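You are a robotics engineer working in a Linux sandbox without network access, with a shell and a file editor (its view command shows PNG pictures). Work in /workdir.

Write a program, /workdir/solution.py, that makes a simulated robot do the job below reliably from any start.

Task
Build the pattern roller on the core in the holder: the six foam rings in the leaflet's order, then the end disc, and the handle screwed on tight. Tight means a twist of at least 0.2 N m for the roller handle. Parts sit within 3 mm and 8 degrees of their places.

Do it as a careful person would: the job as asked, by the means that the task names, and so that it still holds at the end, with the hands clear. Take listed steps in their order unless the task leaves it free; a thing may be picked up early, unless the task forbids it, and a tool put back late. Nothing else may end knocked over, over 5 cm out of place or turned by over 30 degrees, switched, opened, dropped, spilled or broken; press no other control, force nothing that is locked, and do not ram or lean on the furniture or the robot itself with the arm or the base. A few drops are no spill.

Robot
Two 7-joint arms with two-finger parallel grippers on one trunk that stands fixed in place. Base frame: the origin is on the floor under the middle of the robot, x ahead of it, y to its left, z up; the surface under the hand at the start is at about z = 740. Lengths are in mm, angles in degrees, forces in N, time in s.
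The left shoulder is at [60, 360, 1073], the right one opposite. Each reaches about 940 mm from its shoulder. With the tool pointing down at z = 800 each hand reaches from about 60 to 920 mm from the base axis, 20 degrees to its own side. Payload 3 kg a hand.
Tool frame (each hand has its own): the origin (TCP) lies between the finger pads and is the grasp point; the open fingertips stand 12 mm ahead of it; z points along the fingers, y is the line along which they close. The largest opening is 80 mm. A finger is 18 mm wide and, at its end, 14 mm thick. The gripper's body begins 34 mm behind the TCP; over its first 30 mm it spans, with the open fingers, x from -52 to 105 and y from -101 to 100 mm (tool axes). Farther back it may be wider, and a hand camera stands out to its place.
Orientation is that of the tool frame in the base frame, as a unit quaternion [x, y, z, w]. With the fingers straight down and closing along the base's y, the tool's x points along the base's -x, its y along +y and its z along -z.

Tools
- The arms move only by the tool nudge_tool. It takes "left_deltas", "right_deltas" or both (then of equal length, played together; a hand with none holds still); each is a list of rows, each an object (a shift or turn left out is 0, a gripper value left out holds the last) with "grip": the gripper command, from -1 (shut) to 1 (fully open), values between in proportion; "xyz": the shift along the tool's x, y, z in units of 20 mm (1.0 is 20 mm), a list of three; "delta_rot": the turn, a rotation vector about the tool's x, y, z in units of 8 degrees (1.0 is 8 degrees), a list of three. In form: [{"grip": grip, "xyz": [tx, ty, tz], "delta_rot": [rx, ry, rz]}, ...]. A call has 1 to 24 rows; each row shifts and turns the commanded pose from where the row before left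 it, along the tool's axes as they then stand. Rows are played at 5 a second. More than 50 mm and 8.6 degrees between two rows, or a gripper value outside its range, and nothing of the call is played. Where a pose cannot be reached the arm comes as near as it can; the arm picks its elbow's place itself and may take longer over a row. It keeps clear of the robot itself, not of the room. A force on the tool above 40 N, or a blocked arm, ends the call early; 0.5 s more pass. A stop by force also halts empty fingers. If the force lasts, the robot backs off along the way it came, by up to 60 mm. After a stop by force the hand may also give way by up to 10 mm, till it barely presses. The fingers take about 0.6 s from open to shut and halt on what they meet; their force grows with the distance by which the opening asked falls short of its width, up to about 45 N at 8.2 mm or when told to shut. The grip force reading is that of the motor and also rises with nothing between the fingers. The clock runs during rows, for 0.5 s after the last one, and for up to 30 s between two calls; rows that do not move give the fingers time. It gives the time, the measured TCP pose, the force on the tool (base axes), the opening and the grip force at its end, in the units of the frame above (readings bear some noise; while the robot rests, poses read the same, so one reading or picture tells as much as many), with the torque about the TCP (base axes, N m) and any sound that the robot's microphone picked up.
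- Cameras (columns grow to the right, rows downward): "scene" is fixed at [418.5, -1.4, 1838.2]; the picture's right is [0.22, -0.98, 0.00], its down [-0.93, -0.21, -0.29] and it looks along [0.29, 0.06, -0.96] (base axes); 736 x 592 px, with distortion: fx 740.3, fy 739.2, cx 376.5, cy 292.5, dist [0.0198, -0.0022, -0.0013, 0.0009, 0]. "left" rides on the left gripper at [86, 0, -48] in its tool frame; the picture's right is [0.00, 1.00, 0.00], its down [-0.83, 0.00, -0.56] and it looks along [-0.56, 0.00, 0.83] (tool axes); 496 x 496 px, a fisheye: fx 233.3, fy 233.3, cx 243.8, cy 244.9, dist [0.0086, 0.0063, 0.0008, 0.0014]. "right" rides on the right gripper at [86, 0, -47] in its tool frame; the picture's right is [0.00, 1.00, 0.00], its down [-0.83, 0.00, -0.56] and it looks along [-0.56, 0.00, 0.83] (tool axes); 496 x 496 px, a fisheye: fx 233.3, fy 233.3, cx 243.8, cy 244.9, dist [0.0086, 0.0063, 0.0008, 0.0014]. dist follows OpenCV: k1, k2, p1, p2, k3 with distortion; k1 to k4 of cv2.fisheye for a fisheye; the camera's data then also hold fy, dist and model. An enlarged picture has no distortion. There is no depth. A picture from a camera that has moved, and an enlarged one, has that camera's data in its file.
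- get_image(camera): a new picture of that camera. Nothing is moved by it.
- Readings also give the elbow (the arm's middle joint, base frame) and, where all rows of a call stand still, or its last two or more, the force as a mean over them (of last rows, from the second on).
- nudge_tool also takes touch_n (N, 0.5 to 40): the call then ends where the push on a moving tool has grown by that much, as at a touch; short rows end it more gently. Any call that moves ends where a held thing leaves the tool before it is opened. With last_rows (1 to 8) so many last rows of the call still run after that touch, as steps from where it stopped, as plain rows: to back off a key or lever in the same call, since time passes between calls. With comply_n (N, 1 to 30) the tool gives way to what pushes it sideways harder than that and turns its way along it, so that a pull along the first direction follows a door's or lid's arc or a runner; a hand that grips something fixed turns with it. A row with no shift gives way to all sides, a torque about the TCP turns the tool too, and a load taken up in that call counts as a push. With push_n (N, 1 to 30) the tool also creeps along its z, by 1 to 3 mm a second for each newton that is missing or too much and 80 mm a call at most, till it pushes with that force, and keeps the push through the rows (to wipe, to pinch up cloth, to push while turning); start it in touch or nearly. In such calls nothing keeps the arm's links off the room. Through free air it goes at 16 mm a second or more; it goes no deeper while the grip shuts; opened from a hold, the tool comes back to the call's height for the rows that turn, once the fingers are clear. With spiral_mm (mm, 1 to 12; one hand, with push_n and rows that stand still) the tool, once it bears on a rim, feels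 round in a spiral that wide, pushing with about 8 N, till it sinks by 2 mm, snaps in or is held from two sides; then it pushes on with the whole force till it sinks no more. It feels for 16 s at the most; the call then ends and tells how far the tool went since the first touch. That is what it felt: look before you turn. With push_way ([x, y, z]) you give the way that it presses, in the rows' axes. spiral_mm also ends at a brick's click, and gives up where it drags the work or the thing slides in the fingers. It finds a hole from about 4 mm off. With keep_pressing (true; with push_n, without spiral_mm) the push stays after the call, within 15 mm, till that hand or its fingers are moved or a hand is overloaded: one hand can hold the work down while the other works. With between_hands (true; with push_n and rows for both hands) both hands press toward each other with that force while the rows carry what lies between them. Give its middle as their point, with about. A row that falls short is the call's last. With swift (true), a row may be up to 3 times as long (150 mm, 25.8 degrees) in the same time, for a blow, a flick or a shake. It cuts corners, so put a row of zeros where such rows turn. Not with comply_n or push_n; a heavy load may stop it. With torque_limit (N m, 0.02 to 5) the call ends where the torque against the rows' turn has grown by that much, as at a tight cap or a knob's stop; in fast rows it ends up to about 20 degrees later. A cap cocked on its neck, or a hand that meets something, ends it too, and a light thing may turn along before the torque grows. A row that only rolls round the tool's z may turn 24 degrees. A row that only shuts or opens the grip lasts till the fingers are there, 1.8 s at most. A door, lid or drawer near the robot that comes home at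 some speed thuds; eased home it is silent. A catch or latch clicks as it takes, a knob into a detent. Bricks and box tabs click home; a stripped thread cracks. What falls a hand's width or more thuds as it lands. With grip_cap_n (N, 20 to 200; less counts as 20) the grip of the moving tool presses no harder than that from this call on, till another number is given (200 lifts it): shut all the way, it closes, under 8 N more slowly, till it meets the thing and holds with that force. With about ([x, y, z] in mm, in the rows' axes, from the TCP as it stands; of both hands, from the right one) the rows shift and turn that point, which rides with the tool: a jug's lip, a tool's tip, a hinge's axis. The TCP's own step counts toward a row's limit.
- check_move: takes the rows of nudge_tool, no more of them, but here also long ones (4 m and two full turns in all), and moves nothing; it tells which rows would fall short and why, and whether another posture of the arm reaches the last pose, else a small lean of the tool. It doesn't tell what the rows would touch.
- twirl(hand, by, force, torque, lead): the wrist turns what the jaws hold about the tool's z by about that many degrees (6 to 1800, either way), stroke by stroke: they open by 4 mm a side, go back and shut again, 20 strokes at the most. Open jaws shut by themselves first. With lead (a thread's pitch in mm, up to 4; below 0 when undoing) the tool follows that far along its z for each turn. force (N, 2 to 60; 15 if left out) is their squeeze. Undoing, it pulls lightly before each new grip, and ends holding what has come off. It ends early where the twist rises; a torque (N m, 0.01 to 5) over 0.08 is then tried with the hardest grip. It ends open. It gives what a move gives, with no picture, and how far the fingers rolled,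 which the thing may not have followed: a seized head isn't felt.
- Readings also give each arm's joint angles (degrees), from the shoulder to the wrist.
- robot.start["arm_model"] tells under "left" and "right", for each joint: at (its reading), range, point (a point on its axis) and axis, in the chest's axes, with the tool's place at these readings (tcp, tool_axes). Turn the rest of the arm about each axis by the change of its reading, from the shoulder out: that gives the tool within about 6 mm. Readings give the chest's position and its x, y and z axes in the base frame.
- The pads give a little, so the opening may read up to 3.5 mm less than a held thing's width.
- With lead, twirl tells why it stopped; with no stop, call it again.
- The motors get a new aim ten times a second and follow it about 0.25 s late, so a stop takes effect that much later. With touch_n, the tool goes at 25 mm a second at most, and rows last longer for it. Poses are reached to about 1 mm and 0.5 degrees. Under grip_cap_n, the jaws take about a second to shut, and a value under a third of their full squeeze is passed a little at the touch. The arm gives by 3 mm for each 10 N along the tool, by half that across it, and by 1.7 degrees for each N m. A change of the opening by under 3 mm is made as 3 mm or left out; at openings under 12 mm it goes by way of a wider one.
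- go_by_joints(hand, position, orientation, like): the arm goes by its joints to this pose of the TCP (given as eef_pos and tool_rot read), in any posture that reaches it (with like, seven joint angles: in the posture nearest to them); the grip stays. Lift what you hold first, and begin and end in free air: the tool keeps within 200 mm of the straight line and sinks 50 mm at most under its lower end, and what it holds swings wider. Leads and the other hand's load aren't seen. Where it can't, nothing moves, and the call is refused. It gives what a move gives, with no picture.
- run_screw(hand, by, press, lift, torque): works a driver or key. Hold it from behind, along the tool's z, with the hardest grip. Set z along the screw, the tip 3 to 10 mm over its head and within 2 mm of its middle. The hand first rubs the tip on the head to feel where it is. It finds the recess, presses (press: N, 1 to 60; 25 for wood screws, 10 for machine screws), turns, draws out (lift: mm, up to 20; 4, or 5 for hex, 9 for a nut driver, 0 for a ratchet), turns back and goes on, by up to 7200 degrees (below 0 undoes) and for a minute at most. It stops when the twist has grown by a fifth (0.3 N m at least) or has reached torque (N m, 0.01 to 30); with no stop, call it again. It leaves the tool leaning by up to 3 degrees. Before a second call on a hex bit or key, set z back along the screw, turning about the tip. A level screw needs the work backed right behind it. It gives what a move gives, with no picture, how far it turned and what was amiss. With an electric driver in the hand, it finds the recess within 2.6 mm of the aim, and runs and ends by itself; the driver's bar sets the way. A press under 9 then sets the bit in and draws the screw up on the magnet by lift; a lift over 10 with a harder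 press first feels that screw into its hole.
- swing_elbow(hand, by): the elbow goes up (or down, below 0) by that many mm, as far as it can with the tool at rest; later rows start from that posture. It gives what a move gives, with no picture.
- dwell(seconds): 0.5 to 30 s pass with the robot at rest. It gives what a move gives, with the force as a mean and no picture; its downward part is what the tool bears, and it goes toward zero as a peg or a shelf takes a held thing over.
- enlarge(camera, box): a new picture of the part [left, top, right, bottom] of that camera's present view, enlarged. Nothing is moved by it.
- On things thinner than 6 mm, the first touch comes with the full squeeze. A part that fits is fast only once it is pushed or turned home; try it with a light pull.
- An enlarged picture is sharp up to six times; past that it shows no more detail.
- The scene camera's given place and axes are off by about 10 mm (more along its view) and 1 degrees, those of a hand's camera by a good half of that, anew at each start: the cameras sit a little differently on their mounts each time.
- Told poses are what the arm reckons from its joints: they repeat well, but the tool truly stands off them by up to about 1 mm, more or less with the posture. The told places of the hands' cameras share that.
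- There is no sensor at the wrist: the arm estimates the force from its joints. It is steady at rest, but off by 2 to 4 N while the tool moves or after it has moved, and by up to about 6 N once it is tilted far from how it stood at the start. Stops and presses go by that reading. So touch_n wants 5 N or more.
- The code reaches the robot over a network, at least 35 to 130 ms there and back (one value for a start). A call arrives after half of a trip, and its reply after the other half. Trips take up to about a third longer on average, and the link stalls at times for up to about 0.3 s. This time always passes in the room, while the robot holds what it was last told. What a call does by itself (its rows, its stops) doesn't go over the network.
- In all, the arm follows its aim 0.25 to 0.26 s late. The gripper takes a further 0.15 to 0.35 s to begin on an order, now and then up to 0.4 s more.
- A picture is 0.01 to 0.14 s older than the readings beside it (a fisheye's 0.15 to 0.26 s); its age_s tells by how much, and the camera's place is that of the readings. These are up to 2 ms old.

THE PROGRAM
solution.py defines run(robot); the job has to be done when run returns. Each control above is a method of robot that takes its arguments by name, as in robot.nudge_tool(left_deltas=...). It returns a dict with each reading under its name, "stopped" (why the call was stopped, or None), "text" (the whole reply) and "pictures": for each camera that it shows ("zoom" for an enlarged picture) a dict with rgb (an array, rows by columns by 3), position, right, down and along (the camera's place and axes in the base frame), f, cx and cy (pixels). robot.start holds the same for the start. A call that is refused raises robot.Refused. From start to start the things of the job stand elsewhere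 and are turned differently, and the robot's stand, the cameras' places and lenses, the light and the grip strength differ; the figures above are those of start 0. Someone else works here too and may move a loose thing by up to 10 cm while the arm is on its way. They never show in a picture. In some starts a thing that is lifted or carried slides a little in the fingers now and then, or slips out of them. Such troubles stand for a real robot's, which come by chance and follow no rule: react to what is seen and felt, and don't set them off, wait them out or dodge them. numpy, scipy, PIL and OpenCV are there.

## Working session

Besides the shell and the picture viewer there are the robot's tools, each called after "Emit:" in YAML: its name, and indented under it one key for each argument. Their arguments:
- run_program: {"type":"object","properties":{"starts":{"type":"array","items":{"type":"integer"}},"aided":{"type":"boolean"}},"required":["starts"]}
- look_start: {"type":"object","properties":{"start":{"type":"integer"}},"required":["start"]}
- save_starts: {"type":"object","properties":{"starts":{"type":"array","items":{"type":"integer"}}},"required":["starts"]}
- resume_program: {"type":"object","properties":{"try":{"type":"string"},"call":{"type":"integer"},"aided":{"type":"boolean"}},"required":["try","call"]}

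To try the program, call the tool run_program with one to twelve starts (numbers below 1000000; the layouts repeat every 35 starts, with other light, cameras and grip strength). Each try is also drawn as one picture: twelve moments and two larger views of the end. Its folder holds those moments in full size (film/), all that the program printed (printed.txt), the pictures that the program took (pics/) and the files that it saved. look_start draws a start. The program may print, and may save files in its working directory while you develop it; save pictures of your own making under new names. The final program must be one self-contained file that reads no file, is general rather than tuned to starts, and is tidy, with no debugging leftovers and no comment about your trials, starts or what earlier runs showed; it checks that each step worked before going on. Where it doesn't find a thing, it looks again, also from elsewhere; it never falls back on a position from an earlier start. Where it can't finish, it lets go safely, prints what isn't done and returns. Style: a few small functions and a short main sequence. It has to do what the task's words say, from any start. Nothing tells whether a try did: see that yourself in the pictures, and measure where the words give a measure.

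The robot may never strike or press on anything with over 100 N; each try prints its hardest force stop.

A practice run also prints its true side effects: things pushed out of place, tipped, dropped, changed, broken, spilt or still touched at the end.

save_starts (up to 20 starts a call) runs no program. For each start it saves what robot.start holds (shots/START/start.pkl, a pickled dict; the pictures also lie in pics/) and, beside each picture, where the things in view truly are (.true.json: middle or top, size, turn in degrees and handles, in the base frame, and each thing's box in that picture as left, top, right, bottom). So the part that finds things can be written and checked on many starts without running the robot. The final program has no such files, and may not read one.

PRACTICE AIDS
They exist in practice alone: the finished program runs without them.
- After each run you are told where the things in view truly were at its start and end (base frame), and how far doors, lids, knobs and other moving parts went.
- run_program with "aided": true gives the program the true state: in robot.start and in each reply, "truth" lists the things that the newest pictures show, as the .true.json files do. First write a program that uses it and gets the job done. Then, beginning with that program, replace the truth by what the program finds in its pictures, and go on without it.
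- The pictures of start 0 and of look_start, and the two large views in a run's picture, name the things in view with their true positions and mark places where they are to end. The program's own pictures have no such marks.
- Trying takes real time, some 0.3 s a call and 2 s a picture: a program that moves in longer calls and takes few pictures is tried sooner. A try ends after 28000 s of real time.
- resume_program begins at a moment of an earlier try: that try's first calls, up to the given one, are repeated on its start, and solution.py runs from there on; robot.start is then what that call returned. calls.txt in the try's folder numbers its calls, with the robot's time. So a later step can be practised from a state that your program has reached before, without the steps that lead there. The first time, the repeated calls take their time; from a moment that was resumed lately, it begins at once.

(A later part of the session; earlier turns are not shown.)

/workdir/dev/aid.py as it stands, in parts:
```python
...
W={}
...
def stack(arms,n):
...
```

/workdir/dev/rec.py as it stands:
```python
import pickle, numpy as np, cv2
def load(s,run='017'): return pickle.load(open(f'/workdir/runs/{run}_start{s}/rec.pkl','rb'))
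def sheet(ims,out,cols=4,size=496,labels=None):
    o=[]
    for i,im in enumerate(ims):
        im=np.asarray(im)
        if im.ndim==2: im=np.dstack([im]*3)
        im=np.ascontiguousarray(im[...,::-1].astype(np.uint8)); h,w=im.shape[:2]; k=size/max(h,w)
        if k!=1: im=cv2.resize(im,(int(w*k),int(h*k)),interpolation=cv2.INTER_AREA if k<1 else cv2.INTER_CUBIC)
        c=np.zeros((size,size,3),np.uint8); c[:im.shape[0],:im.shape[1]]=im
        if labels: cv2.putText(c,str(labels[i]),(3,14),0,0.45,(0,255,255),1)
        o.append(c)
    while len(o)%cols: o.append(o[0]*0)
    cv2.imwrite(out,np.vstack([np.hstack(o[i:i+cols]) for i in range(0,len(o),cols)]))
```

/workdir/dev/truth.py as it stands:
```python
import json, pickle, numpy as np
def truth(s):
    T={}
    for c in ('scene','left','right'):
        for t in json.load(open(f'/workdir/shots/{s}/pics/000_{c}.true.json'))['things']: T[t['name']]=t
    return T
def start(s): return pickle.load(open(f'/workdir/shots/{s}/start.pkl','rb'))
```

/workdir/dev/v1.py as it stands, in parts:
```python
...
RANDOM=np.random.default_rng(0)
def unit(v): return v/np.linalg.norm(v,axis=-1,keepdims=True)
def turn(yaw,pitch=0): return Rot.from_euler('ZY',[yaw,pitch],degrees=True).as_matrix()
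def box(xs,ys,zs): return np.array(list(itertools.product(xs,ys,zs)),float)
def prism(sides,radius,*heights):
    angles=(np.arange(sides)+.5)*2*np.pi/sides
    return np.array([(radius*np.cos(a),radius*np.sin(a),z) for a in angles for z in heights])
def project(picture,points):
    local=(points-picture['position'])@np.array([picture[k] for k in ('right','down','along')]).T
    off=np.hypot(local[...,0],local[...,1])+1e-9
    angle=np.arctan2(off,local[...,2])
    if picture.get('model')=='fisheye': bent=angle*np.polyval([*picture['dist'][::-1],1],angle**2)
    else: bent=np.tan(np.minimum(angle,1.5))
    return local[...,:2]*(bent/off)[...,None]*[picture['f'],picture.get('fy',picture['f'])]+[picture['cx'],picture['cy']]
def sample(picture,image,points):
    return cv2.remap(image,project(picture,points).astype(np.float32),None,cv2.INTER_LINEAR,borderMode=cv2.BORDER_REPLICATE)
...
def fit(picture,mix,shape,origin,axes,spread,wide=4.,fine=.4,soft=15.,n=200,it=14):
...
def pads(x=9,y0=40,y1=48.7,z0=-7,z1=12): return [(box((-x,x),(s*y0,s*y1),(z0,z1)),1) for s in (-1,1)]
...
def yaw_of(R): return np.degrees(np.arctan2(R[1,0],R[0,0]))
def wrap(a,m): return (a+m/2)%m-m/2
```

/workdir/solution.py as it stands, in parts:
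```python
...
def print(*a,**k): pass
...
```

View /workdir/tmp/a.png

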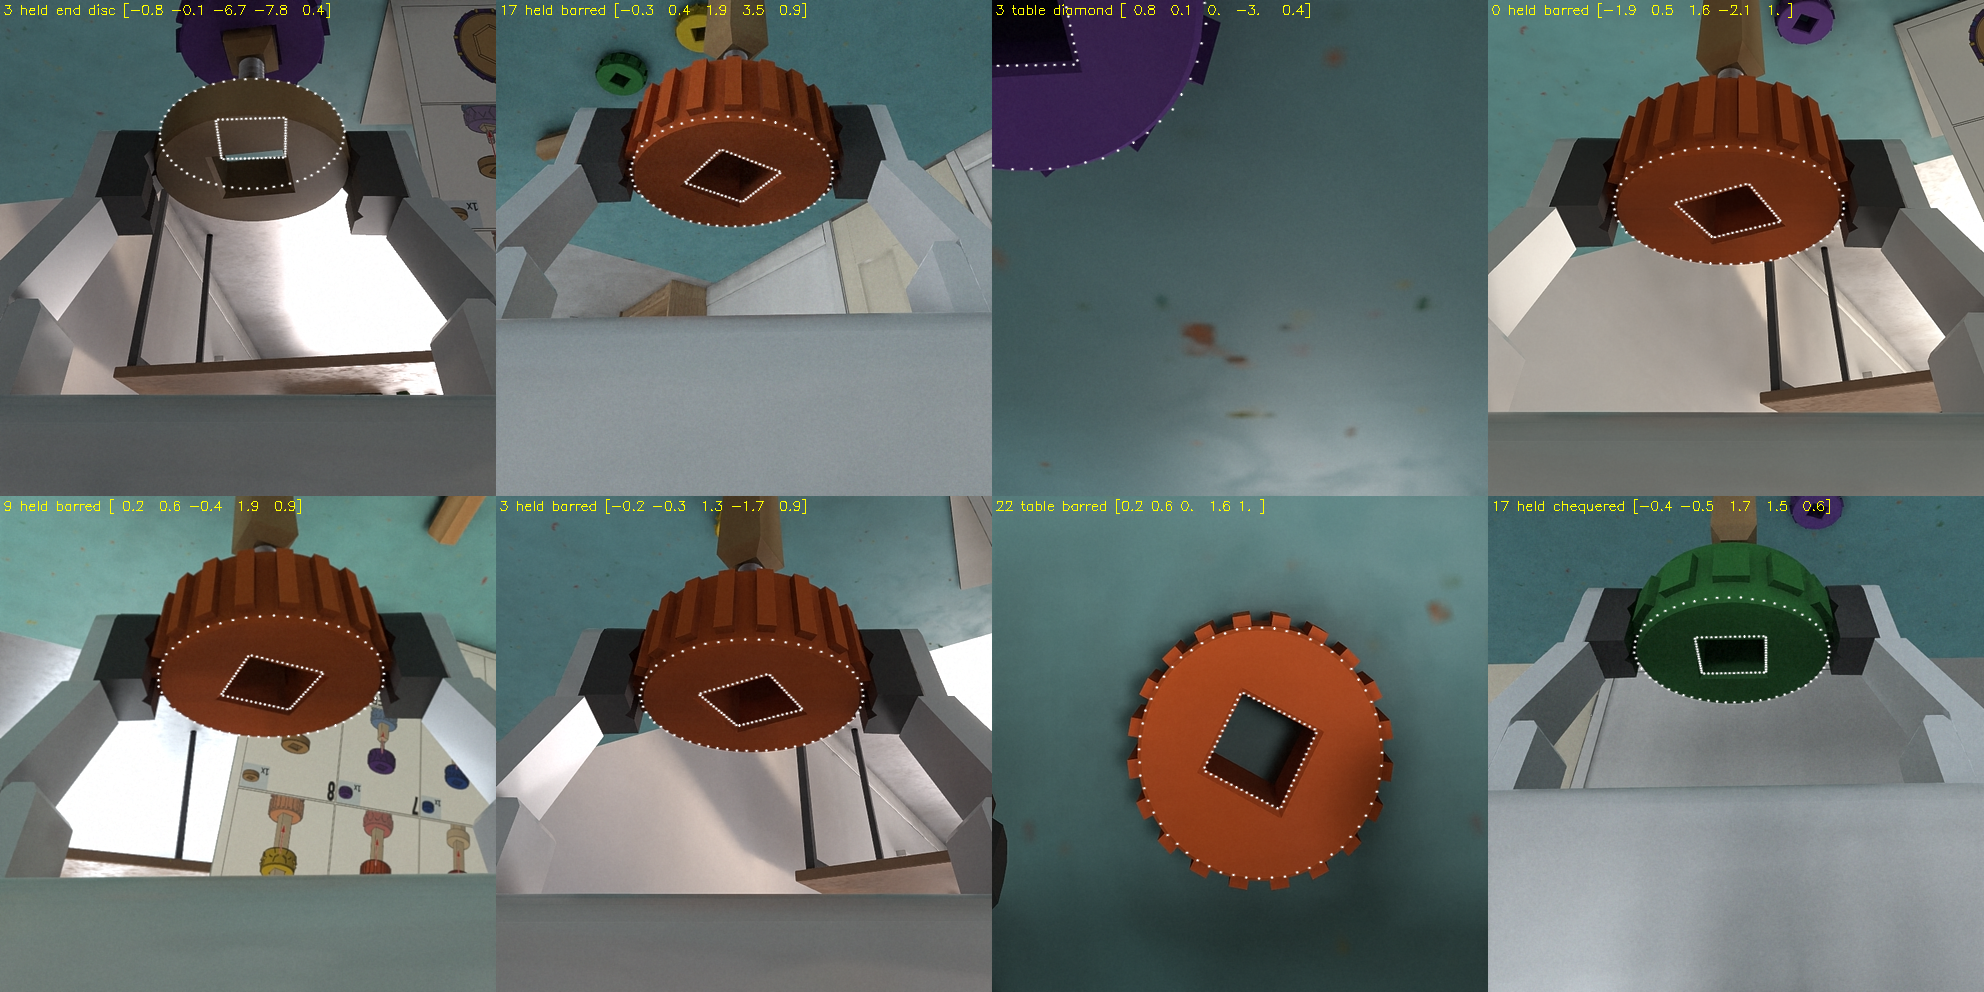

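```bash
cd /workdir; python3 - <<'E'
import sys,time; sys.path.insert(0,'dev')
from rec import *
from v1 import *
from truth import *
def tr(d,name):
    for t in d['truth']:
        if name in t['name']: return t
for s in (0,3,9,17,22):
    o=[]
    for d in load(s):
        kind,_,name=d['tag'].partition(' ')
        if kind=='held':
            t=tr(d,name); c=tr(d,'core')
            o.append(f"{name[:4]} {((np.array(t['centre'])-c['centre'])@turn(d['pose'][3]))[:2].round(1)} z{t['centre'][2]:.0f} y{wrap(t['yaw'],90):.0f} t{t['tilt']}")
    print(s,' | '.join(o))
# colours
import collections
C=collections.defaultdict(list)
ang=np.linspace(0,2*np.pi,24,endpoint=False); circ=np.c_[np.cos(ang),np.sin(ang),0*ang]
for s in range(35):
    st=start(s); T=truth(s)
    for c in ('left','right'):
        pic=st['pictures'][c]; p=np.array(st[c+'_eef_pos']); R=Rot.from_quat(st[c+'_tool_rot']).as_matrix()
        sc,q,Q=fit(pic,(-1/3,-1/3,-1/3),pads(8.7,40,48.7,-6.5,10.5),p,R,(5,5,5,0,0,0),wide=5,fine=.6)
        pic=dict(pic,position=pic['position']-(q-p))
        L=np.log(pic['rgb'].astype(np.float32)+10)
        g=np.stack(np.meshgrid(np.arange(400,900,10.),np.arange(-400,400,10.),[740.]),-1).reshape(80,50,3)
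        tab=np.median(sample(pic,L,g).reshape(-1,3),0); C['table'].append(tab)
        seen={t['name'] for t in json.load(open(f'shots/{s}/pics/000_{c}.true.json'))['things']}
        for n,t in T.items():
            if n not in seen or 'leaf' in n: continue
            if 'ring' in n or 'disc' in n: P=np.array(t['centre'])+[0,0,t['size'][2]/2]+17*circ
            elif 'handle' in n: P=np.array(t['centre'])+5*circ
            else: P=np.array(t['centre'])+np.linspace(0,80,20)[:,None]*[0,0,1]
            C[n].append(np.median(sample(pic,L,P[None])[0],0)-tab)
for n,v in C.items():
    v=np.array(v); b=v.mean(1); ch=v-b[:,None]
    print(n[:12].ljust(12),len(v),'chroma',np.median(ch,0).round(2),'p5',np.percentile(ch,5,0).round(2),'p95',np.percentile(ch,95,0).round(2),'bright',np.percentile(b,[5,50,95]).round(2))
E
```

```text
0 dott [0. 0.] z976 y-1 t0 | barr [0. 0.] z975 y0 t0 | star [0. 0.] z975 y0 t0
3 dott [-0.1  1. ] z976 y1 t0 | barr [-1.4  0.4] z975 y0 t0 | star [ 0.3 -1.4] z974 y-1 t0 | cheq [0.7 0.7] z976 y1 t0 | spec [0.6 0.8] z975 y0 t0 | diam [-1.1  0.9] z975 y-1 t0 | end  [-1.  -0.2] z975 y0 t0
9 dott [0. 0.] z975 y1 t0 | barr [0. 0.] z976 y0 t0 | star [-0.1 -1. ] z975 y0 t0 | cheq [1.  0.1] z975 y0 t0 | spec [-0.7 -0.8] z976 y0 t0 | diam [0. 0.] z974 y0 t0 | end  [-0.2 -1. ] z975 y0 t0
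17 dott [0. 0.] z975 y0 t0 | barr [ 0.8 -0.6] z975 y0 t0 | star [0.9 0.5] z975 y0 t0 | cheq [-2.  1.] z974 y0 t0 | spec [ 0.9 -0.4] z976 y0 t0 | diam [-0.2  1.4] z975 y0 t0 | end  [0.2 1. ] z976 y1 t0
22 dott [-0.8  0.7] z975 y-1 t0 | barr [0.5 0.9] z968 y0 t0 | star [2. 1.] z975 y-1 t0
table        70 chroma [-0.21  0.11  0.11] p5 [-0.26  0.09  0.06] p95 [-0.16  0.12  0.15] bright [4.48 4.67 4.89]
dotted foam  70 chroma [ 0.9  -0.44 -0.47] p5 [ 0.59 -0.46 -0.5 ] p95 [ 0.95 -0.17 -0.37] bright [-0.72 -0.41 -0.31]
barred foam  70 chroma [ 0.86 -0.15 -0.71] p5 [ 0.62 -0.17 -0.78] p95 [ 0.93 -0.1  -0.51] bright [-0.47 -0.23 -0.16]
starred foam 70 chroma [ 0.69  0.21 -0.89] p5 [ 0.46  0.01 -0.98] p95 [ 0.73  0.25 -0.48] bright [-0.35 -0.01  0.08]
chequered fo 70 chroma [-0.02  0.29 -0.27] p5 [-0.05  0.08 -0.34] p95 [ 0.26  0.31 -0.14] bright [-0.7  -0.44 -0.24]
speckled foa 70 chroma [-0.23 -0.15  0.39] p5 [-0.26 -0.17  0.27] p95 [-0.17 -0.13  0.42] bright [-0.57 -0.36 -0.24]
diamond foam 70 chroma [ 0.23 -0.43  0.2 ] p5 [ 0.2  -0.46  0.12] p95 [ 0.26 -0.35  0.22] bright [-0.47 -0.25 -0.17]
end disc     70 chroma [ 0.44 -0.07 -0.37] p5 [ 0.33 -0.09 -0.4 ] p95 [ 0.48 -0.06 -0.26] bright [-0.17  0.05  0.15]
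roller handl 70 chroma [ 0.5  -0.07 -0.43] p5 [ 0.48 -0.08 -0.46] p95 [ 0.53 -0.05 -0.41] bright [-0.41 -0.25 -0.01]
roller core  66 chroma [ 0.48 -0.05 -0.43] p5 [ 0.43 -0.06 -0.46] p95 [ 0.51 -0.03 -0.39] bright [-0.55 -0.41 -0.19]
```

```bash
cd /workdir
cat > dev/v2.py <<'E'
from v1 import *
COLOURS={'table':(0,0,0),'dotted':(.9,-.44,-.47),'barred':(.86,-.15,-.71),'starred':(.69,.21,-.89),'chequered':(-.02,.29,-.27),'speckled':(-.23,-.15,.39),'diamond':(.23,-.43,.2),'wood':(.47,-.06,-.4)}
DARK=np.full(3,-.33)
def outline(shape,eye,n=40):
    points,inward,tints=[],[],[]
    for corners,tint in shape:
        rays=corners-eye; ahead=rays.mean(0)
        rim=corners[ConvexHull(rays@null_space([ahead])/(rays@ahead)[:,None]).vertices]
        edges=np.roll(rim,-1,0)-rim
        ends=np.r_[0,np.cumsum(np.linalg.norm(edges,axis=1))]
        edge,share=np.divmod(np.interp((np.arange(n)+.5)*ends[-1]/n,ends,range(len(ends))),1)
        edge=edge.astype(int)
        on=rim[edge]+share[:,None]*edges[edge]
        normals=unit(np.cross(edges[edge],on-eye))
        points.append(on); inward.append(normals*np.sign(normals@ahead)[:,None]); tints+= [tint]*n
    return np.vstack(points),np.vstack(inward),np.array(tints)
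def logged(picture): return np.log(cv2.GaussianBlur(np.float32(picture['rgb']),(0,0),.7)+10)
def fit(picture,shape,origin,axes,spread,wide=4.,fine=.4,soft=.1,n=200,it=16,squash=np.arcsinh,raw=False):
    image=logged(picture)
    mean,cov=np.zeros(6),np.diag(np.square(spread,dtype=float))
    for width in np.geomspace(wide,fine,it):
        steps=RANDOM.multivariate_normal(mean,cov,n); steps[0]=mean
        turns=Rot.from_rotvec(steps[:,3:],degrees=True).as_matrix()@axes
        points,inward,tints=outline(shape,(picture['position']-origin-mean[:3])@turns[0])
        inner,outer=(sample(picture,image,(points+side*width*inward)@turns.transpose(0,2,1)+origin+steps[:,None,:3]) for side in (1,-1))
        contrast=((inner-outer)*tints).sum(-1)
        scores=squash(contrast/soft).mean(1)
        best=steps[np.argsort(-scores)[:n//8]]
        mean,cov=best.mean(0),.3*cov+np.cov(best.T)
    return scores[0] if raw else np.mean(contrast[0]>.05),origin+mean[:3],Rot.from_rotvec(mean[3:],degrees=True).as_matrix()@axes
def draw(picture,shape,p,R,im=None,col=(255,255,255),k=1):
    im=cv2.resize(picture['rgb'],None,fx=k,fy=k,interpolation=cv2.INTER_CUBIC) if im is None else im
    pts=outline(shape,(picture['position']-p)@R,50)[0]
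    for u,v in project(picture,pts@R.T+p): cv2.circle(im,(int(round(((u+.5)*k-.5)*16)),int(round(((v+.5)*k-.5)*16))),10,col,-1,cv2.LINE_AA,4)
    return im
def pads(x=8.7,xt=6,y1=48.7,z0=-6.5,zc=8,z1=12,y0=40):
    return [(np.vstack([box((-x,x),(s*y0,s*y1),(z0,zc)),box((-xt,xt),(s*y0,s*y1),(z1,))]),DARK) for s in (-1,1)]
E
cat > dev/t_pad.py <<'E'
import sys,time; sys.path.insert(0,'dev')
from rec import *
from truth import *
from v2 import *
from scipy.optimize import minimize
D=[]
for s in range(35):
    st=start(s)
    for c in ('left','right'):
        D.append([st['pictures'][c],np.array(st[c+'_eef_pos']),Rot.from_quat(st[c+'_tool_rot']).as_matrix()])
for d in D: d.append(logged(d[0]))
v=np.array([8.7,6,48.7,-6.5,8,12])
for rep in range(4):
    F=[fit(pic,pads(*v),p,R,(6,6,6,.7,0,.7),wide=6,fine=.5,it=20,raw=True) for pic,p,R,_ in D]
    O=np.array([[*(f[1]-d[1])@d[2],f[0],*Rot.from_matrix(d[2].T@f[2]).as_rotvec(degrees=True)] for f,d in zip(F,D)]); print(v.round(2),O.mean(0).round(2),O.std(0).round(2))
    def cost(v):
        t=0
        for (pic,p,R,im),(_,q,Q) in list(zip(D,F))[::3]:
            P,I,T=outline(pads(*v),(pic['position']-q)@Q,100)
            a,b=(sample(pic,im,((P+s*.5*I)@Q.T+q)[None]) for s in (1,-1)); t+=np.arcsinh(((a-b)*T).sum(-1)/.1).mean()
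        return -t
    v=minimize(cost,v,method='Nelder-Mead',options=dict(maxfev=250,initial_simplex=np.vstack([v,v+np.eye(6)*.7]))).x
ims=[draw(D[i][0],pads(*v),*F[i][1:],k=3)[870:1290,240:1260] for i in (0,7,18,35)]
cv2.imwrite('tmp/a.png',np.vstack([np.hstack(ims[i:i+2]) for i in range(0,4,2)])[...,::-1]); print(v)
E
python3 dev/t_pad.py
```

```text
[ 8.7  6.  48.7 -6.5  8.  12. ] [ 0.22  0.11  1.26  2.09 -0.13  0.   -0.32] [4.7  3.06 4.81 0.09 0.49 0.   0.9 ]
[ 8.77  6.14 48.88 -5.67  8.2  10.65] [ 0.53  0.12  1.16  2.55 -0.05  0.   -0.25] [4.67 3.17 4.82 0.11 0.43 0.   0.59]
[ 8.84  5.85 48.64 -5.7   8.39 10.75] [ 0.72  0.14  1.06  2.57 -0.02  0.   -0.17] [4.64 3.11 4.8  0.12 0.42 0.   0.65]
[ 8.91  5.76 48.55 -5.68  8.2  10.8 ] [ 0.83  0.14  0.99  2.57 -0.01  0.   -0.18] [4.64 3.14 4.79 0.11 0.42 0.   0.58]
[ 8.97422334  5.52217099 48.49109148 -5.65512631  7.92132609 10.94328365]
```

View /workdir/tmp/a.png

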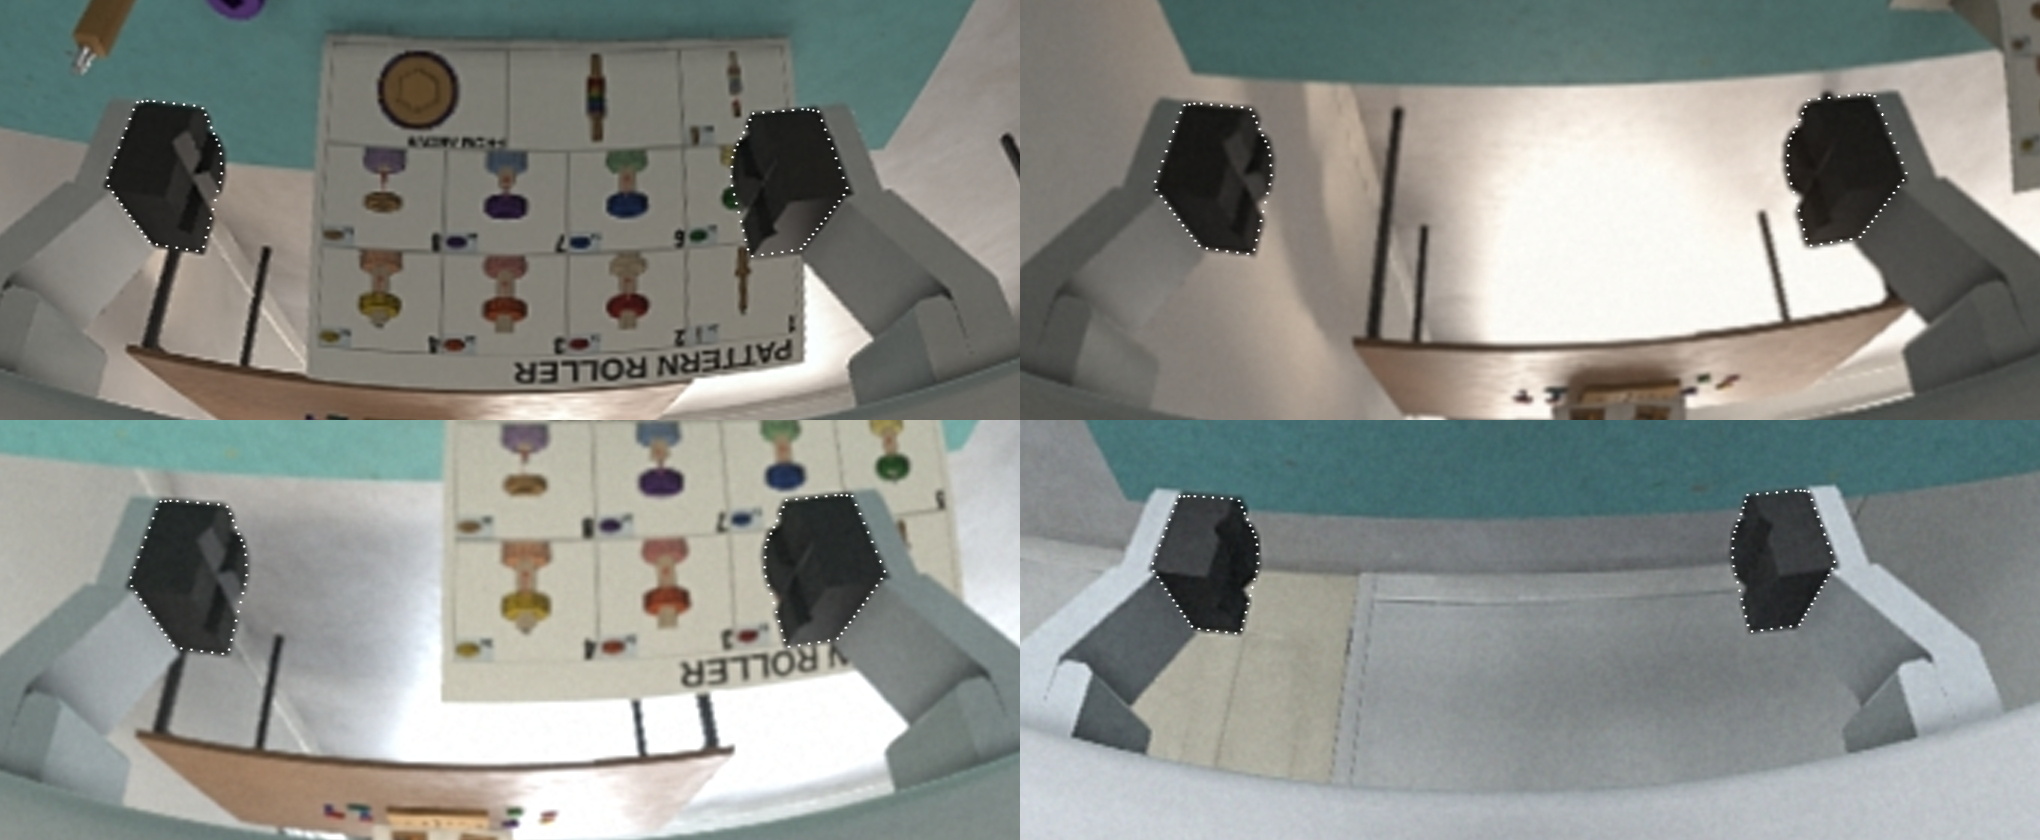

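```bash
cd /workdir; cat > dev/t_ring.py <<'E'
import sys,time; sys.path.insert(0,'dev')
from rec import *
from v2 import *
PADS=pads(9,5.5,48.5,-4.7,9,12)
def tr(d,name):
    for t in d['truth']:
        if name in t['name']: return t
def calibrated(pic,tool,cal):
    p,R=tool; shift,T=cal; W=R@T.T@R.T
    return dict(pic,position=p+W@(pic['position']-p-R@shift),**{k:W@pic[k] for k in ('right','down','along')})
def cases(rot=.7,PADS=PADS):
  C=[]
  for s in (0,3,9,17,22):
    r=load(s); cal={}
    for d in r[:2]:
        p,R=d['tool']; sc,q,Q=fit(d['pic'],PADS,p,R,(6,6,6,rot,0,rot),wide=6,fine=.5,it=20); cal[d['side']]=((q-p)@R,R.T@Q)
    for d in r:
        kind,_,name=d['tag'].partition(' ')
        t=tr(d,name or 'core')
        if t is None or kind=='held' and d['pose'][4]<-1 or (s,d['tag'])==(3,'table diamond'): continue
        C.append((s,kind,name,d,calibrated(d['zoom'],d['tool'],cal[d['side']]),t))
  return C
def flat(tint,r,h,hole,sink,body,both,wb=1):
    tint=unit(np.array(tint))
    sh=[(prism(24,r,h/2,*([-h/2] if body==1 else [])),tint),(prism(4,hole/2**.5,h/2-sink),wb*DARK-tint*.5)]
    if body==2: sh.append((prism(24,r,h/2),tint*.5-DARK))
    if both: sh.append((prism(4,both/2**.5,h/2),wb*DARK-tint*.5))
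    return sh
def run(C,r=24.3,rd=23.3,hole=17,sink=.7,body=1,both=0,soft=.1,wb=1,kinds=('table','held'),show=0,**k):
    E={k:[] for k in kinds}; ims=[];lab=[]
    for s,kind,name,d,z,t in C:
        if kind not in kinds: continue
        sh=flat(COLOURS['wood'],rd,10,hole,sink,body,both,wb) if 'disc' in name else flat(COLOURS[name],r,18,hole,sink,body,both,wb)
        p0=np.array(t['centre']); R0=turn(t['yaw']); dist=np.linalg.norm(p0-z['position'])
        sc,p,R=fit(z,sh,p0+RANDOM.normal(0,2,3)*[1,1,0],turn(t['yaw']+RANDOM.uniform(-45,45)),(3,3,2 if kind=='held' else 0,0,0,30),wide=3,fine=max(.3,dist/1200),it=20,soft=soft,**k)
        e=[*((p-p0)@turn(d['pose'][3])),wrap(yaw_of(R)-t['yaw'],90),sc]; E[kind].append(e)
        if show: ims.append((-abs(e[3]),draw(z,sh,p,R),f"{s} {d['tag']} {np.round(e,1)}"))
    print(dict(r=r,rd=rd,hole=hole,sink=sink,body=body,both=both,soft=soft,wb=wb),*[f'\n   {k} mean {np.mean(e,0).round(2)} sd {np.std(e,0).round(2)} maxyaw {np.abs(e).max(0)[3]:.1f} minsc {np.min(e,0)[4]:.2f}' for k,e in E.items()])
    if show: ims.sort(key=lambda a:a[0]); sheet([a[1] for a in ims[:8]],'tmp/a.png',4,496,[a[2] for a in ims[:8]])
if __name__=='__main__':
    run(cases(0)); C=cases()
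    run(C); run(C,body=0); run(C,both=19); run(C,both=18.5,sink=1); run(C,hole=16.5); run(C,soft=.3); run(C,both=19,wb=2,show=1)
E
python3 dev/t_ring.py
```

```text
{'r': 24.3, 'rd': 23.3, 'hole': 17, 'sink': 0.7, 'body': 1, 'both': 0, 'soft': 0.1, 'wb': 1} 
   table mean [ 1.07 -0.15  0.    0.02  0.85] sd [1.15 0.83 0.   0.81 0.08] maxyaw 2.2 minsc 0.71 
   held mean [ 1.57  0.15 -0.35 -0.12  0.82] sd [1.38 0.66 1.31 1.94 0.08] maxyaw 4.3 minsc 0.60
{'r': 24.3, 'rd': 23.3, 'hole': 17, 'sink': 0.7, 'body': 1, 'both': 0, 'soft': 0.1, 'wb': 1} 
   table mean [ 0.81 -0.04  0.   -0.1   0.85] sd [1.12 0.73 0.   0.64 0.07] maxyaw 1.5 minsc 0.71 
   held mean [ 1.34 -0.12 -0.34 -0.4   0.83] sd [1.46 0.77 1.36 2.18 0.07] maxyaw 5.8 minsc 0.60
{'r': 24.3, 'rd': 23.3, 'hole': 17, 'sink': 0.7, 'body': 0, 'both': 0, 'soft': 0.1, 'wb': 1} 
   table mean [ 0.78 -0.04  0.   -2.16  0.81] sd [1.12 0.72 0.   7.49 0.09] maxyaw 32.9 minsc 0.56 
   held mean [ 1.46 -0.13 -0.52 -1.58  0.72] sd [2.59 0.77 1.41 6.94 0.1 ] maxyaw 33.3 minsc 0.49
{'r': 24.3, 'rd': 23.3, 'hole': 17, 'sink': 0.7, 'body': 1, 'both': 19, 'soft': 0.1, 'wb': 1} 
   table mean [ 0.94 -0.01  0.   -0.27  0.76] sd [1.12 0.77 0.   0.78 0.09] maxyaw 1.6 minsc 0.57 
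   held mean [ 2.29 -0.05 -1.1  -0.25  0.76] sd [1.77 0.79 1.28 1.5  0.14] maxyaw 4.9 minsc 0.45
{'r': 24.3, 'rd': 23.3, 'hole': 17, 'sink': 1, 'body': 1, 'both': 18.5, 'soft': 0.1, 'wb': 1} 
   table mean [ 0.94  0.02  0.   -0.29  0.84] sd [1.09 0.72 0.   0.53 0.08] maxyaw 1.3 minsc 0.66 
   held mean [ 2.45 -0.08 -1.06 -0.21  0.78] sd [2.98 0.72 1.69 1.56 0.12] maxyaw 3.1 minsc 0.48
{'r': 24.3, 'rd': 23.3, 'hole': 16.5, 'sink': 0.7, 'body': 1, 'both': 0, 'soft': 0.1, 'wb': 1} 
   table mean [ 0.76 -0.01  0.   -0.27  0.85] sd [1.14 0.75 0.   1.06 0.07] maxyaw 2.5 minsc 0.72 
   held mean [ 1.08 -0.17 -0.12 -0.52  0.83] sd [1.37 0.75 1.41 2.1  0.09] maxyaw 4.4 minsc 0.61
{'r': 24.3, 'rd': 23.3, 'hole': 17, 'sink': 0.7, 'body': 1, 'both': 0, 'soft': 0.3, 'wb': 1} 
   table mean [ 0.85 -0.03  0.   -0.31  0.85] sd [1.12 0.74 0.   0.64 0.07] maxyaw 2.2 minsc 0.70 
   held mean [ 1.36 -0.19 -0.37  0.31  0.81] sd [1.48 0.8  1.37 2.66 0.09] maxyaw 9.0 minsc 0.60
{'r': 24.3, 'rd': 23.3, 'hole': 17, 'sink': 0.7, 'body': 1, 'both': 19, 'soft': 0.1, 'wb': 2} 
   table mean [ 0.93 -0.    0.   -0.15  0.79] sd [1.14 0.75 0.   1.07 0.1 ] maxyaw 3.5 minsc 0.56 
   held mean [ 2.94 -0.11 -1.41 -0.35  0.78] sd [2.56 0.78 1.54 1.71 0.13] maxyaw 3.6 minsc 0.43
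```

```bash
cd /workdir; cat > dev/t_core.py <<'E'
from t_ring import *
from scipy.optimize import minimize
C=[c for c in cases() if c[1]=='core']
W=unit(np.array(COLOURS['wood']))
def core(s=8,zt=941,st=5,ztt=945,px=40,py=50,pz=748):
    return [(np.vstack([box((-s,s),(-s,s),(850-941,zt-941)),box((-st,st),(-st,st),(ztt-941,))]),W),(box((-px,px),(-py,py),(740-941,pz-941)),W)]
v=np.array([8,941,5,945,40,50,748.])
IM=[logged(c[4]) for c in C]
for rep in range(3):
    F=[fit(z,core(*v),np.array([*t['centre'][:2],941.]),np.eye(3),(2,2,0,.5,.5,3),wide=4,fine=.3,it=24,raw=True) for s,k,n,d,z,t in C]
    def cost(v):
        t=0
        for c,im,(_,q,Q) in zip(C,IM,F):
            pic=c[4]; P,I,T=outline(core(*v),(pic['position']-q)@Q,200)
            a,b=(sample(pic,im,((P+s*.4*I)@Q.T+q)[None]) for s in (1,-1)); t+=np.arcsinh(((a-b)*T).sum(-1)/.1).mean()
        return -t
    print(v.round(2))
    if rep<2: v=minimize(cost,v,method='Nelder-Mead',options=dict(maxfev=300,initial_simplex=np.vstack([v,v+np.eye(7)*.7]))).x
for c,(sc,q,Q) in zip(C,F): print(c[0],c[3]['side'],c[3]['pose'][3],(q-c[5]['centre'])[:2].round(2),Rot.from_matrix(Q).as_rotvec(degrees=True).round(2),round(sc,2),c[5]['yaw'])
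sheet([draw(c[4],core(*v),*f[1:],k=2) for c,f in list(zip(C,F))[:4]],'tmp/a.png',2,800)
E
cd dev; ln -sfn ../tmp tmp; python3 t_core.py
```

```text
[  8. 941.   5. 945.  40.  50. 748.]
[  8.02 940.57   5.01 944.89  39.72  50.08 749.02]
[  8.03 940.44   4.69 945.25  39.64  50.13 749.64]
0 left -90.0 [ 0.97 -5.32] [ 2.25 -0.22  0.5 ] 1.04 -90.0
0 left 90.0 [ 0.15 -1.14] [-0.61  0.38  0.47] 1.05 -90.0
3 left -90.0 [-0.16 -0.27] [ 1.16 -1.03  0.92] 1.09 -90.0
3 left 90.0 [0.29 1.98] [-1.27  0.74  0.83] 0.98 -90.0
9 left -90.0 [-1.46  1.44] [-0.61  0.01 -0.09] 0.9 -90.0
9 left 90.0 [1.77 0.81] [-1.45  0.21  0.08] 0.76 -90.0
17 left -90.0 [-0.29  0.08] [ 0.88 -0.13 -0.37] 1.03 90.0
17 left 90.0 [-1.51  1.25] [-1.06  0.32 -0.26] 1.05 90.0
22 left -90.0 [ 0.76 -0.98] [ 0.4  -0.05  0.12] 0.99 -90.0
22 left 90.0 [-0.44  4.42] [-1.71  0.31 -0.34] 0.74 -90.0
```

View /workdir/tmp/a.png

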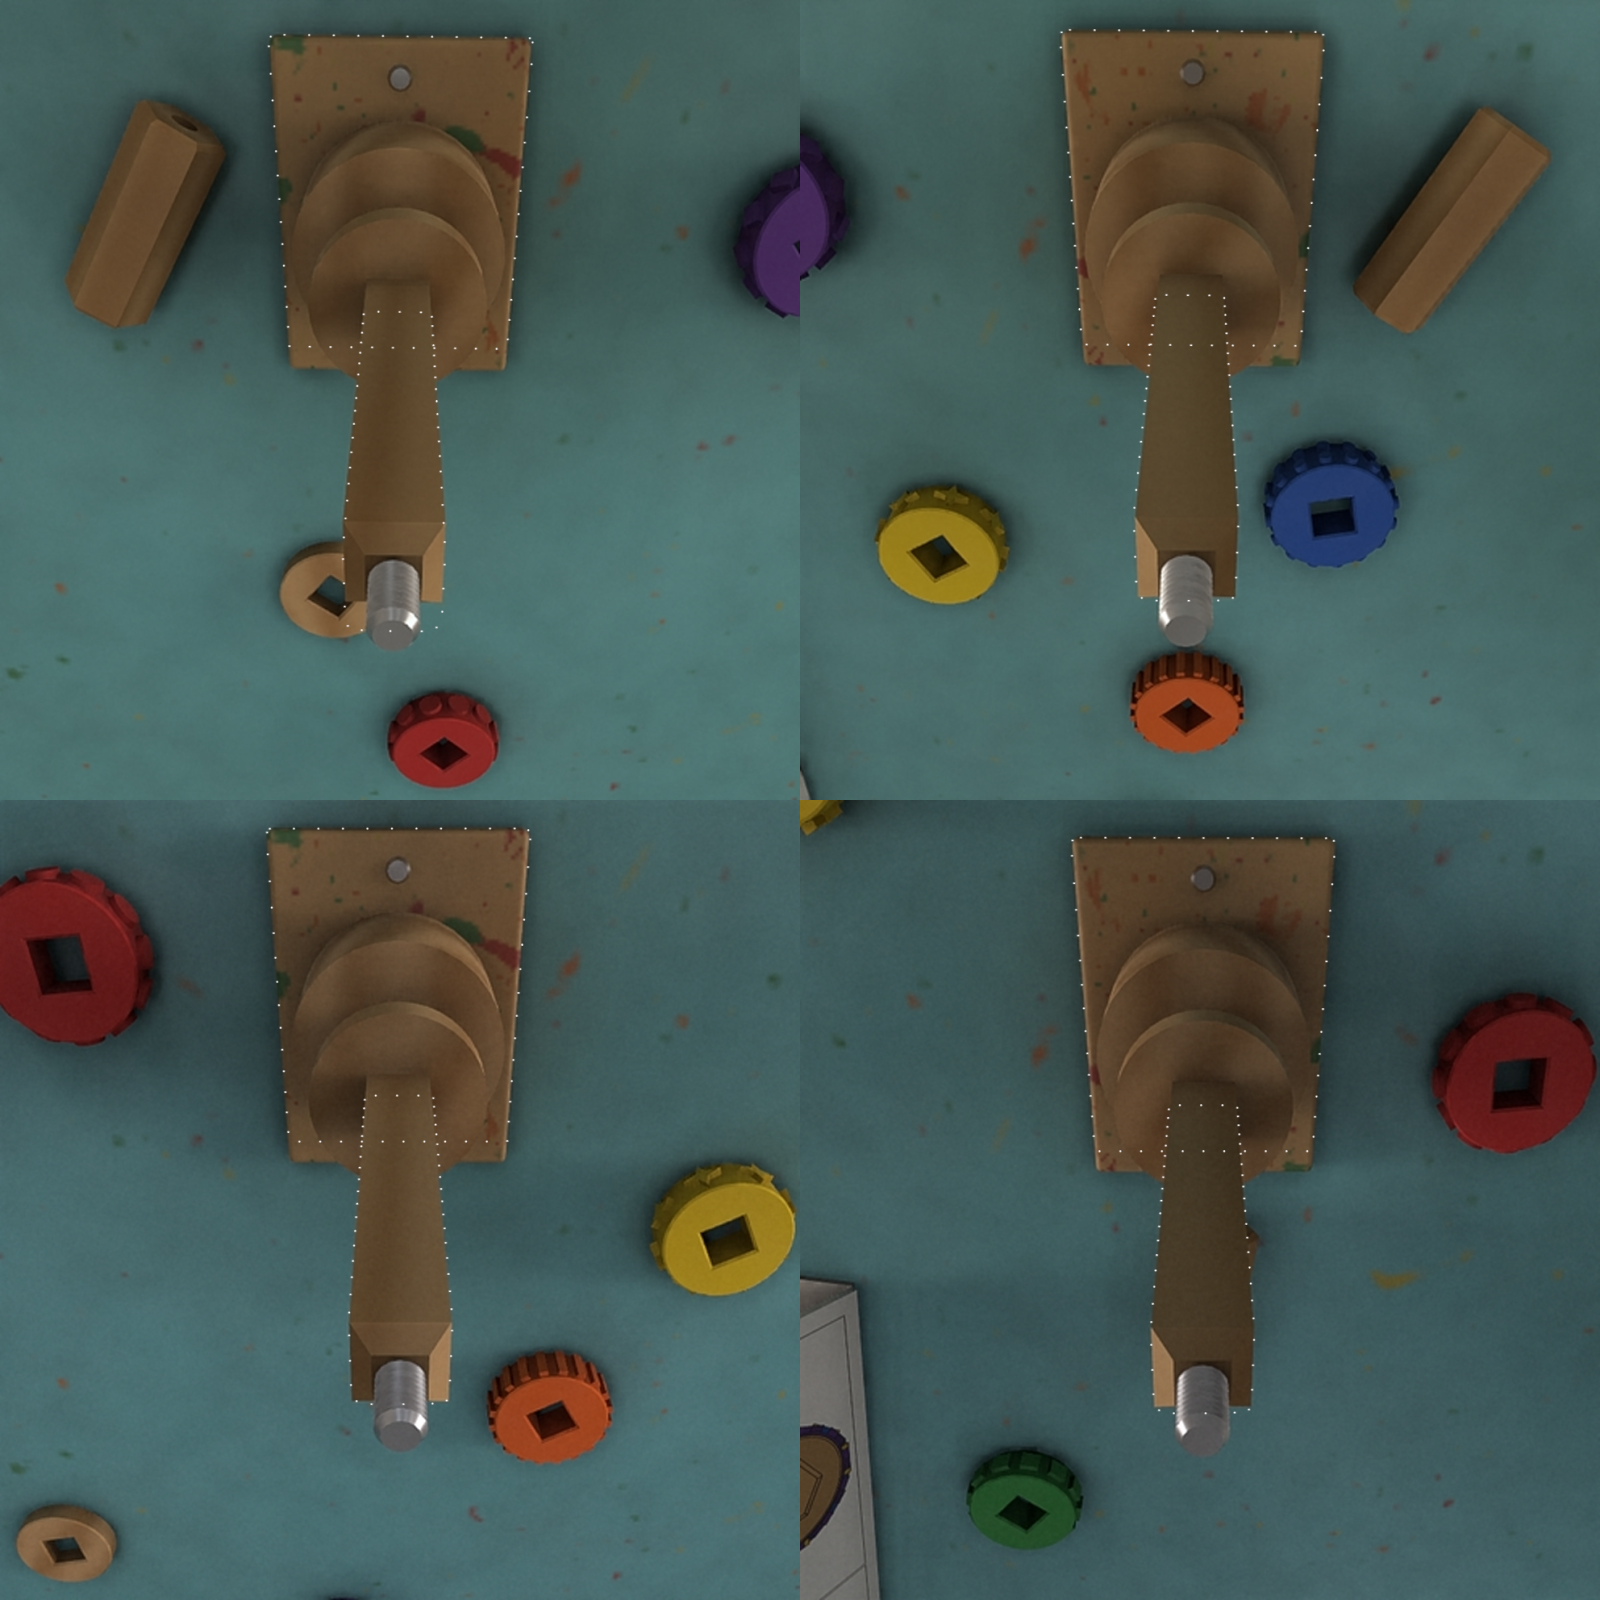

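```bash
cd /workdir/dev; cat > t_core.py <<'E'
from t_ring import *
from scipy.optimize import minimize
A=cases(); C=[c for c in A if c[1]=='core']
W=unit(np.array(COLOURS['wood']))
def core(s=8,zt=941,px=40,py=55,pz=748):
    return [(box((-s,s),(-s,s),(870-941,zt-941)),W),(box((-px,px),(-py,py),(740-941,pz-941)),W)]
v=np.array([8,941,40,55,748.])
IM=[logged(c[4]) for c in C]
for rep in range(3):
    F=[fit(z,core(*v),np.array([*t['centre'][:2],941.]),np.eye(3),(2,2,0,.5,.5,3),wide=4,fine=.3,it=24,raw=True) for s,k,n,d,z,t in C]
    def cost(v):
        t=0
        for c,im,(_,q,Q) in zip(C,IM,F):
            pic=c[4]; P,I,T=outline(core(*v),(pic['position']-q)@Q,200)
            a,b=(sample(pic,im,((P+s*.4*I)@Q.T+q)[None]) for s in (1,-1)); t+=np.arcsinh(((a-b)*T).sum(-1)/.1).mean()
        return -t
    print(v.round(2))
    if rep<2: v=minimize(cost,v,method='Nelder-Mead',options=dict(maxfev=300,initial_simplex=np.vstack([v,v+np.eye(5)*.7]))).x
for c,(sc,q,Q) in zip(C,F): print(c[0],c[3]['pose'][3],'top',((q-c[5]['centre'])@turn(c[3]['pose'][3]))[:2].round(2),'plate',((q+Q@[0,0,-197]-c[5]['centre'])@turn(c[3]['pose'][3]))[:2].round(2),Rot.from_matrix(Q).as_rotvec(degrees=True)[2].round(2),round(sc,2))
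for s0 in (0,3,9,17,22):
  for side in ('left','right'):
    E=[]
    for s,kind,name,d,z,t in A:
        if kind!='table' or s!=s0 or d['side']!=side: continue
        sh=flat(COLOURS['wood'],23.3,10,17,1,1,18.5) if 'disc' in name else flat(COLOURS[name],24.3,18,17,1,1,18.5)
        p0=np.array(t['centre']); sc,p,R=fit(z,sh,p0,turn(t['yaw']),(3,3,0,0,0,10),wide=3,fine=.3,it=20)
        E.append(f"{((p-p0)@turn(d['pose'][3]))[:2].round(1)}p{d['pose'][4]:.0f}")
    print(s0,side,*E)
E
python3 t_core.py
```

```text
[  8. 941.  40.  55. 748.]
[  8.15 939.46  39.96  54.86 747.05]
[  8.21 938.4   39.93  54.89 747.19]
0 -90.0 top [8.85 0.92] plate [2.44 1.68] 0.51 1.22
0 90.0 top [ 6.78 -0.09] plate [1.49 1.29] 0.5 1.26
3 -90.0 top [ 2.14 -0.14] plate [0.88 3.32] 0.78 1.32
3 90.0 top [ 3.32 -0.09] plate [2.17 2.25] 0.76 1.2
9 -90.0 top [ 9.4  -1.15] plate [-1.72 -1.48] -0.04 0.95
9 90.0 top [ 4.33 -1.38] plate [ 0.39 -1.01] -0.02 0.84
17 -90.0 top [ 7.22 -0.39] plate [1.58 0.14] -0.37 1.24
17 90.0 top [2.92 1.43] plate [2.23 2.54] -0.36 1.27
22 -90.0 top [9.52 1.07] plate [4.1  0.94] -0.01 1.15
22 90.0 top [6.64 0.74] plate [3.27 1.57] -0.13 0.95
0 left [0.5 0.2]p0 [0.4 0.9]p-15 [0.7 0.1]p0
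0 right [0.9 0.8]p0
3 left [2.1 0.2]p0 [ 1.4 -0.3]p0 [0.6 0.1]p28 [2.  0.7]p0 [1.9 0.2]p0 [2.2 0.3]p0
3 right
9 left [-1.1 -1.1]p0 [0.  0.4]p0 [-0.7 -0. ]p0
9 right [1.1 1.3]p0 [ 2.4 -0.4]p-15 [ 0.  -2.2]p40 [1.9 1.3]p0
17 left [0.2 0. ]p0 [0.2 0.3]p0 [ 1.1 -0.7]p-28 [-0.3  0.3]p0
17 right [ 2.2 -0.3]p0 [ 2.4 -0.3]p0 [ 2.2 -0.6]p0
22 left [0.1 0.6]p0 [-0.1  0.7]p40 [1. 0.]p0 [-0.1  0.1]p0
22 right
```

```bash
cd /workdir; python3 - <<'E'
import sys,time; sys.path.insert(0,'dev')
from rec import *
from v2 import *
from truth import *
ims=[]
for s in (17,22):
    r=load(s); T=truth(s); L=[t for n,t in T.items() if 'leaf' in n][0]; print(L)
    for d in r[:2]: ims.append(d['pic']['rgb'])
    g=np.stack(np.meshgrid(np.arange(1400,-100,-3.),np.arange(900,-900,-3.),[745.],indexing='ij'),-1)[:,:,0]
    for d in r[:2]: ims.append(sample(d['pic'],d['pic']['rgb'],g))
sheet(ims,'tmp/a.png',4,496)
P=[]
for s in range(35):
    T=truth(s); L=[t for n,t in T.items() if 'leaf' in n]
    if not L: print(s,'no leaflet'); continue
    L=L[0]; R=turn(L['yaw']+90)
    q=np.array([(np.array(t['centre'])-L['centre'])@R for n,t in T.items() if 'leaf' not in n])
    q=q[abs(q[:,1])<260]; P.append(round(-q[:,0].max()-96.5))
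print('nearest part centre to foot line',P)
E
```

```text
{'name': 'pattern roller leaflet', 'centre': [370.0, -197.0, 873.0], 'size': [420.0, 193.0, 265.0], 'yaw': 90.0, 'tilt': 0, 'foot_top_z': [740.0, 1005.0], 'box': [3, 3, 452, 138]}Traceback (most recent call last):
  File "<stdin>", line 7, in <module>
IndexError: list index out of range
```

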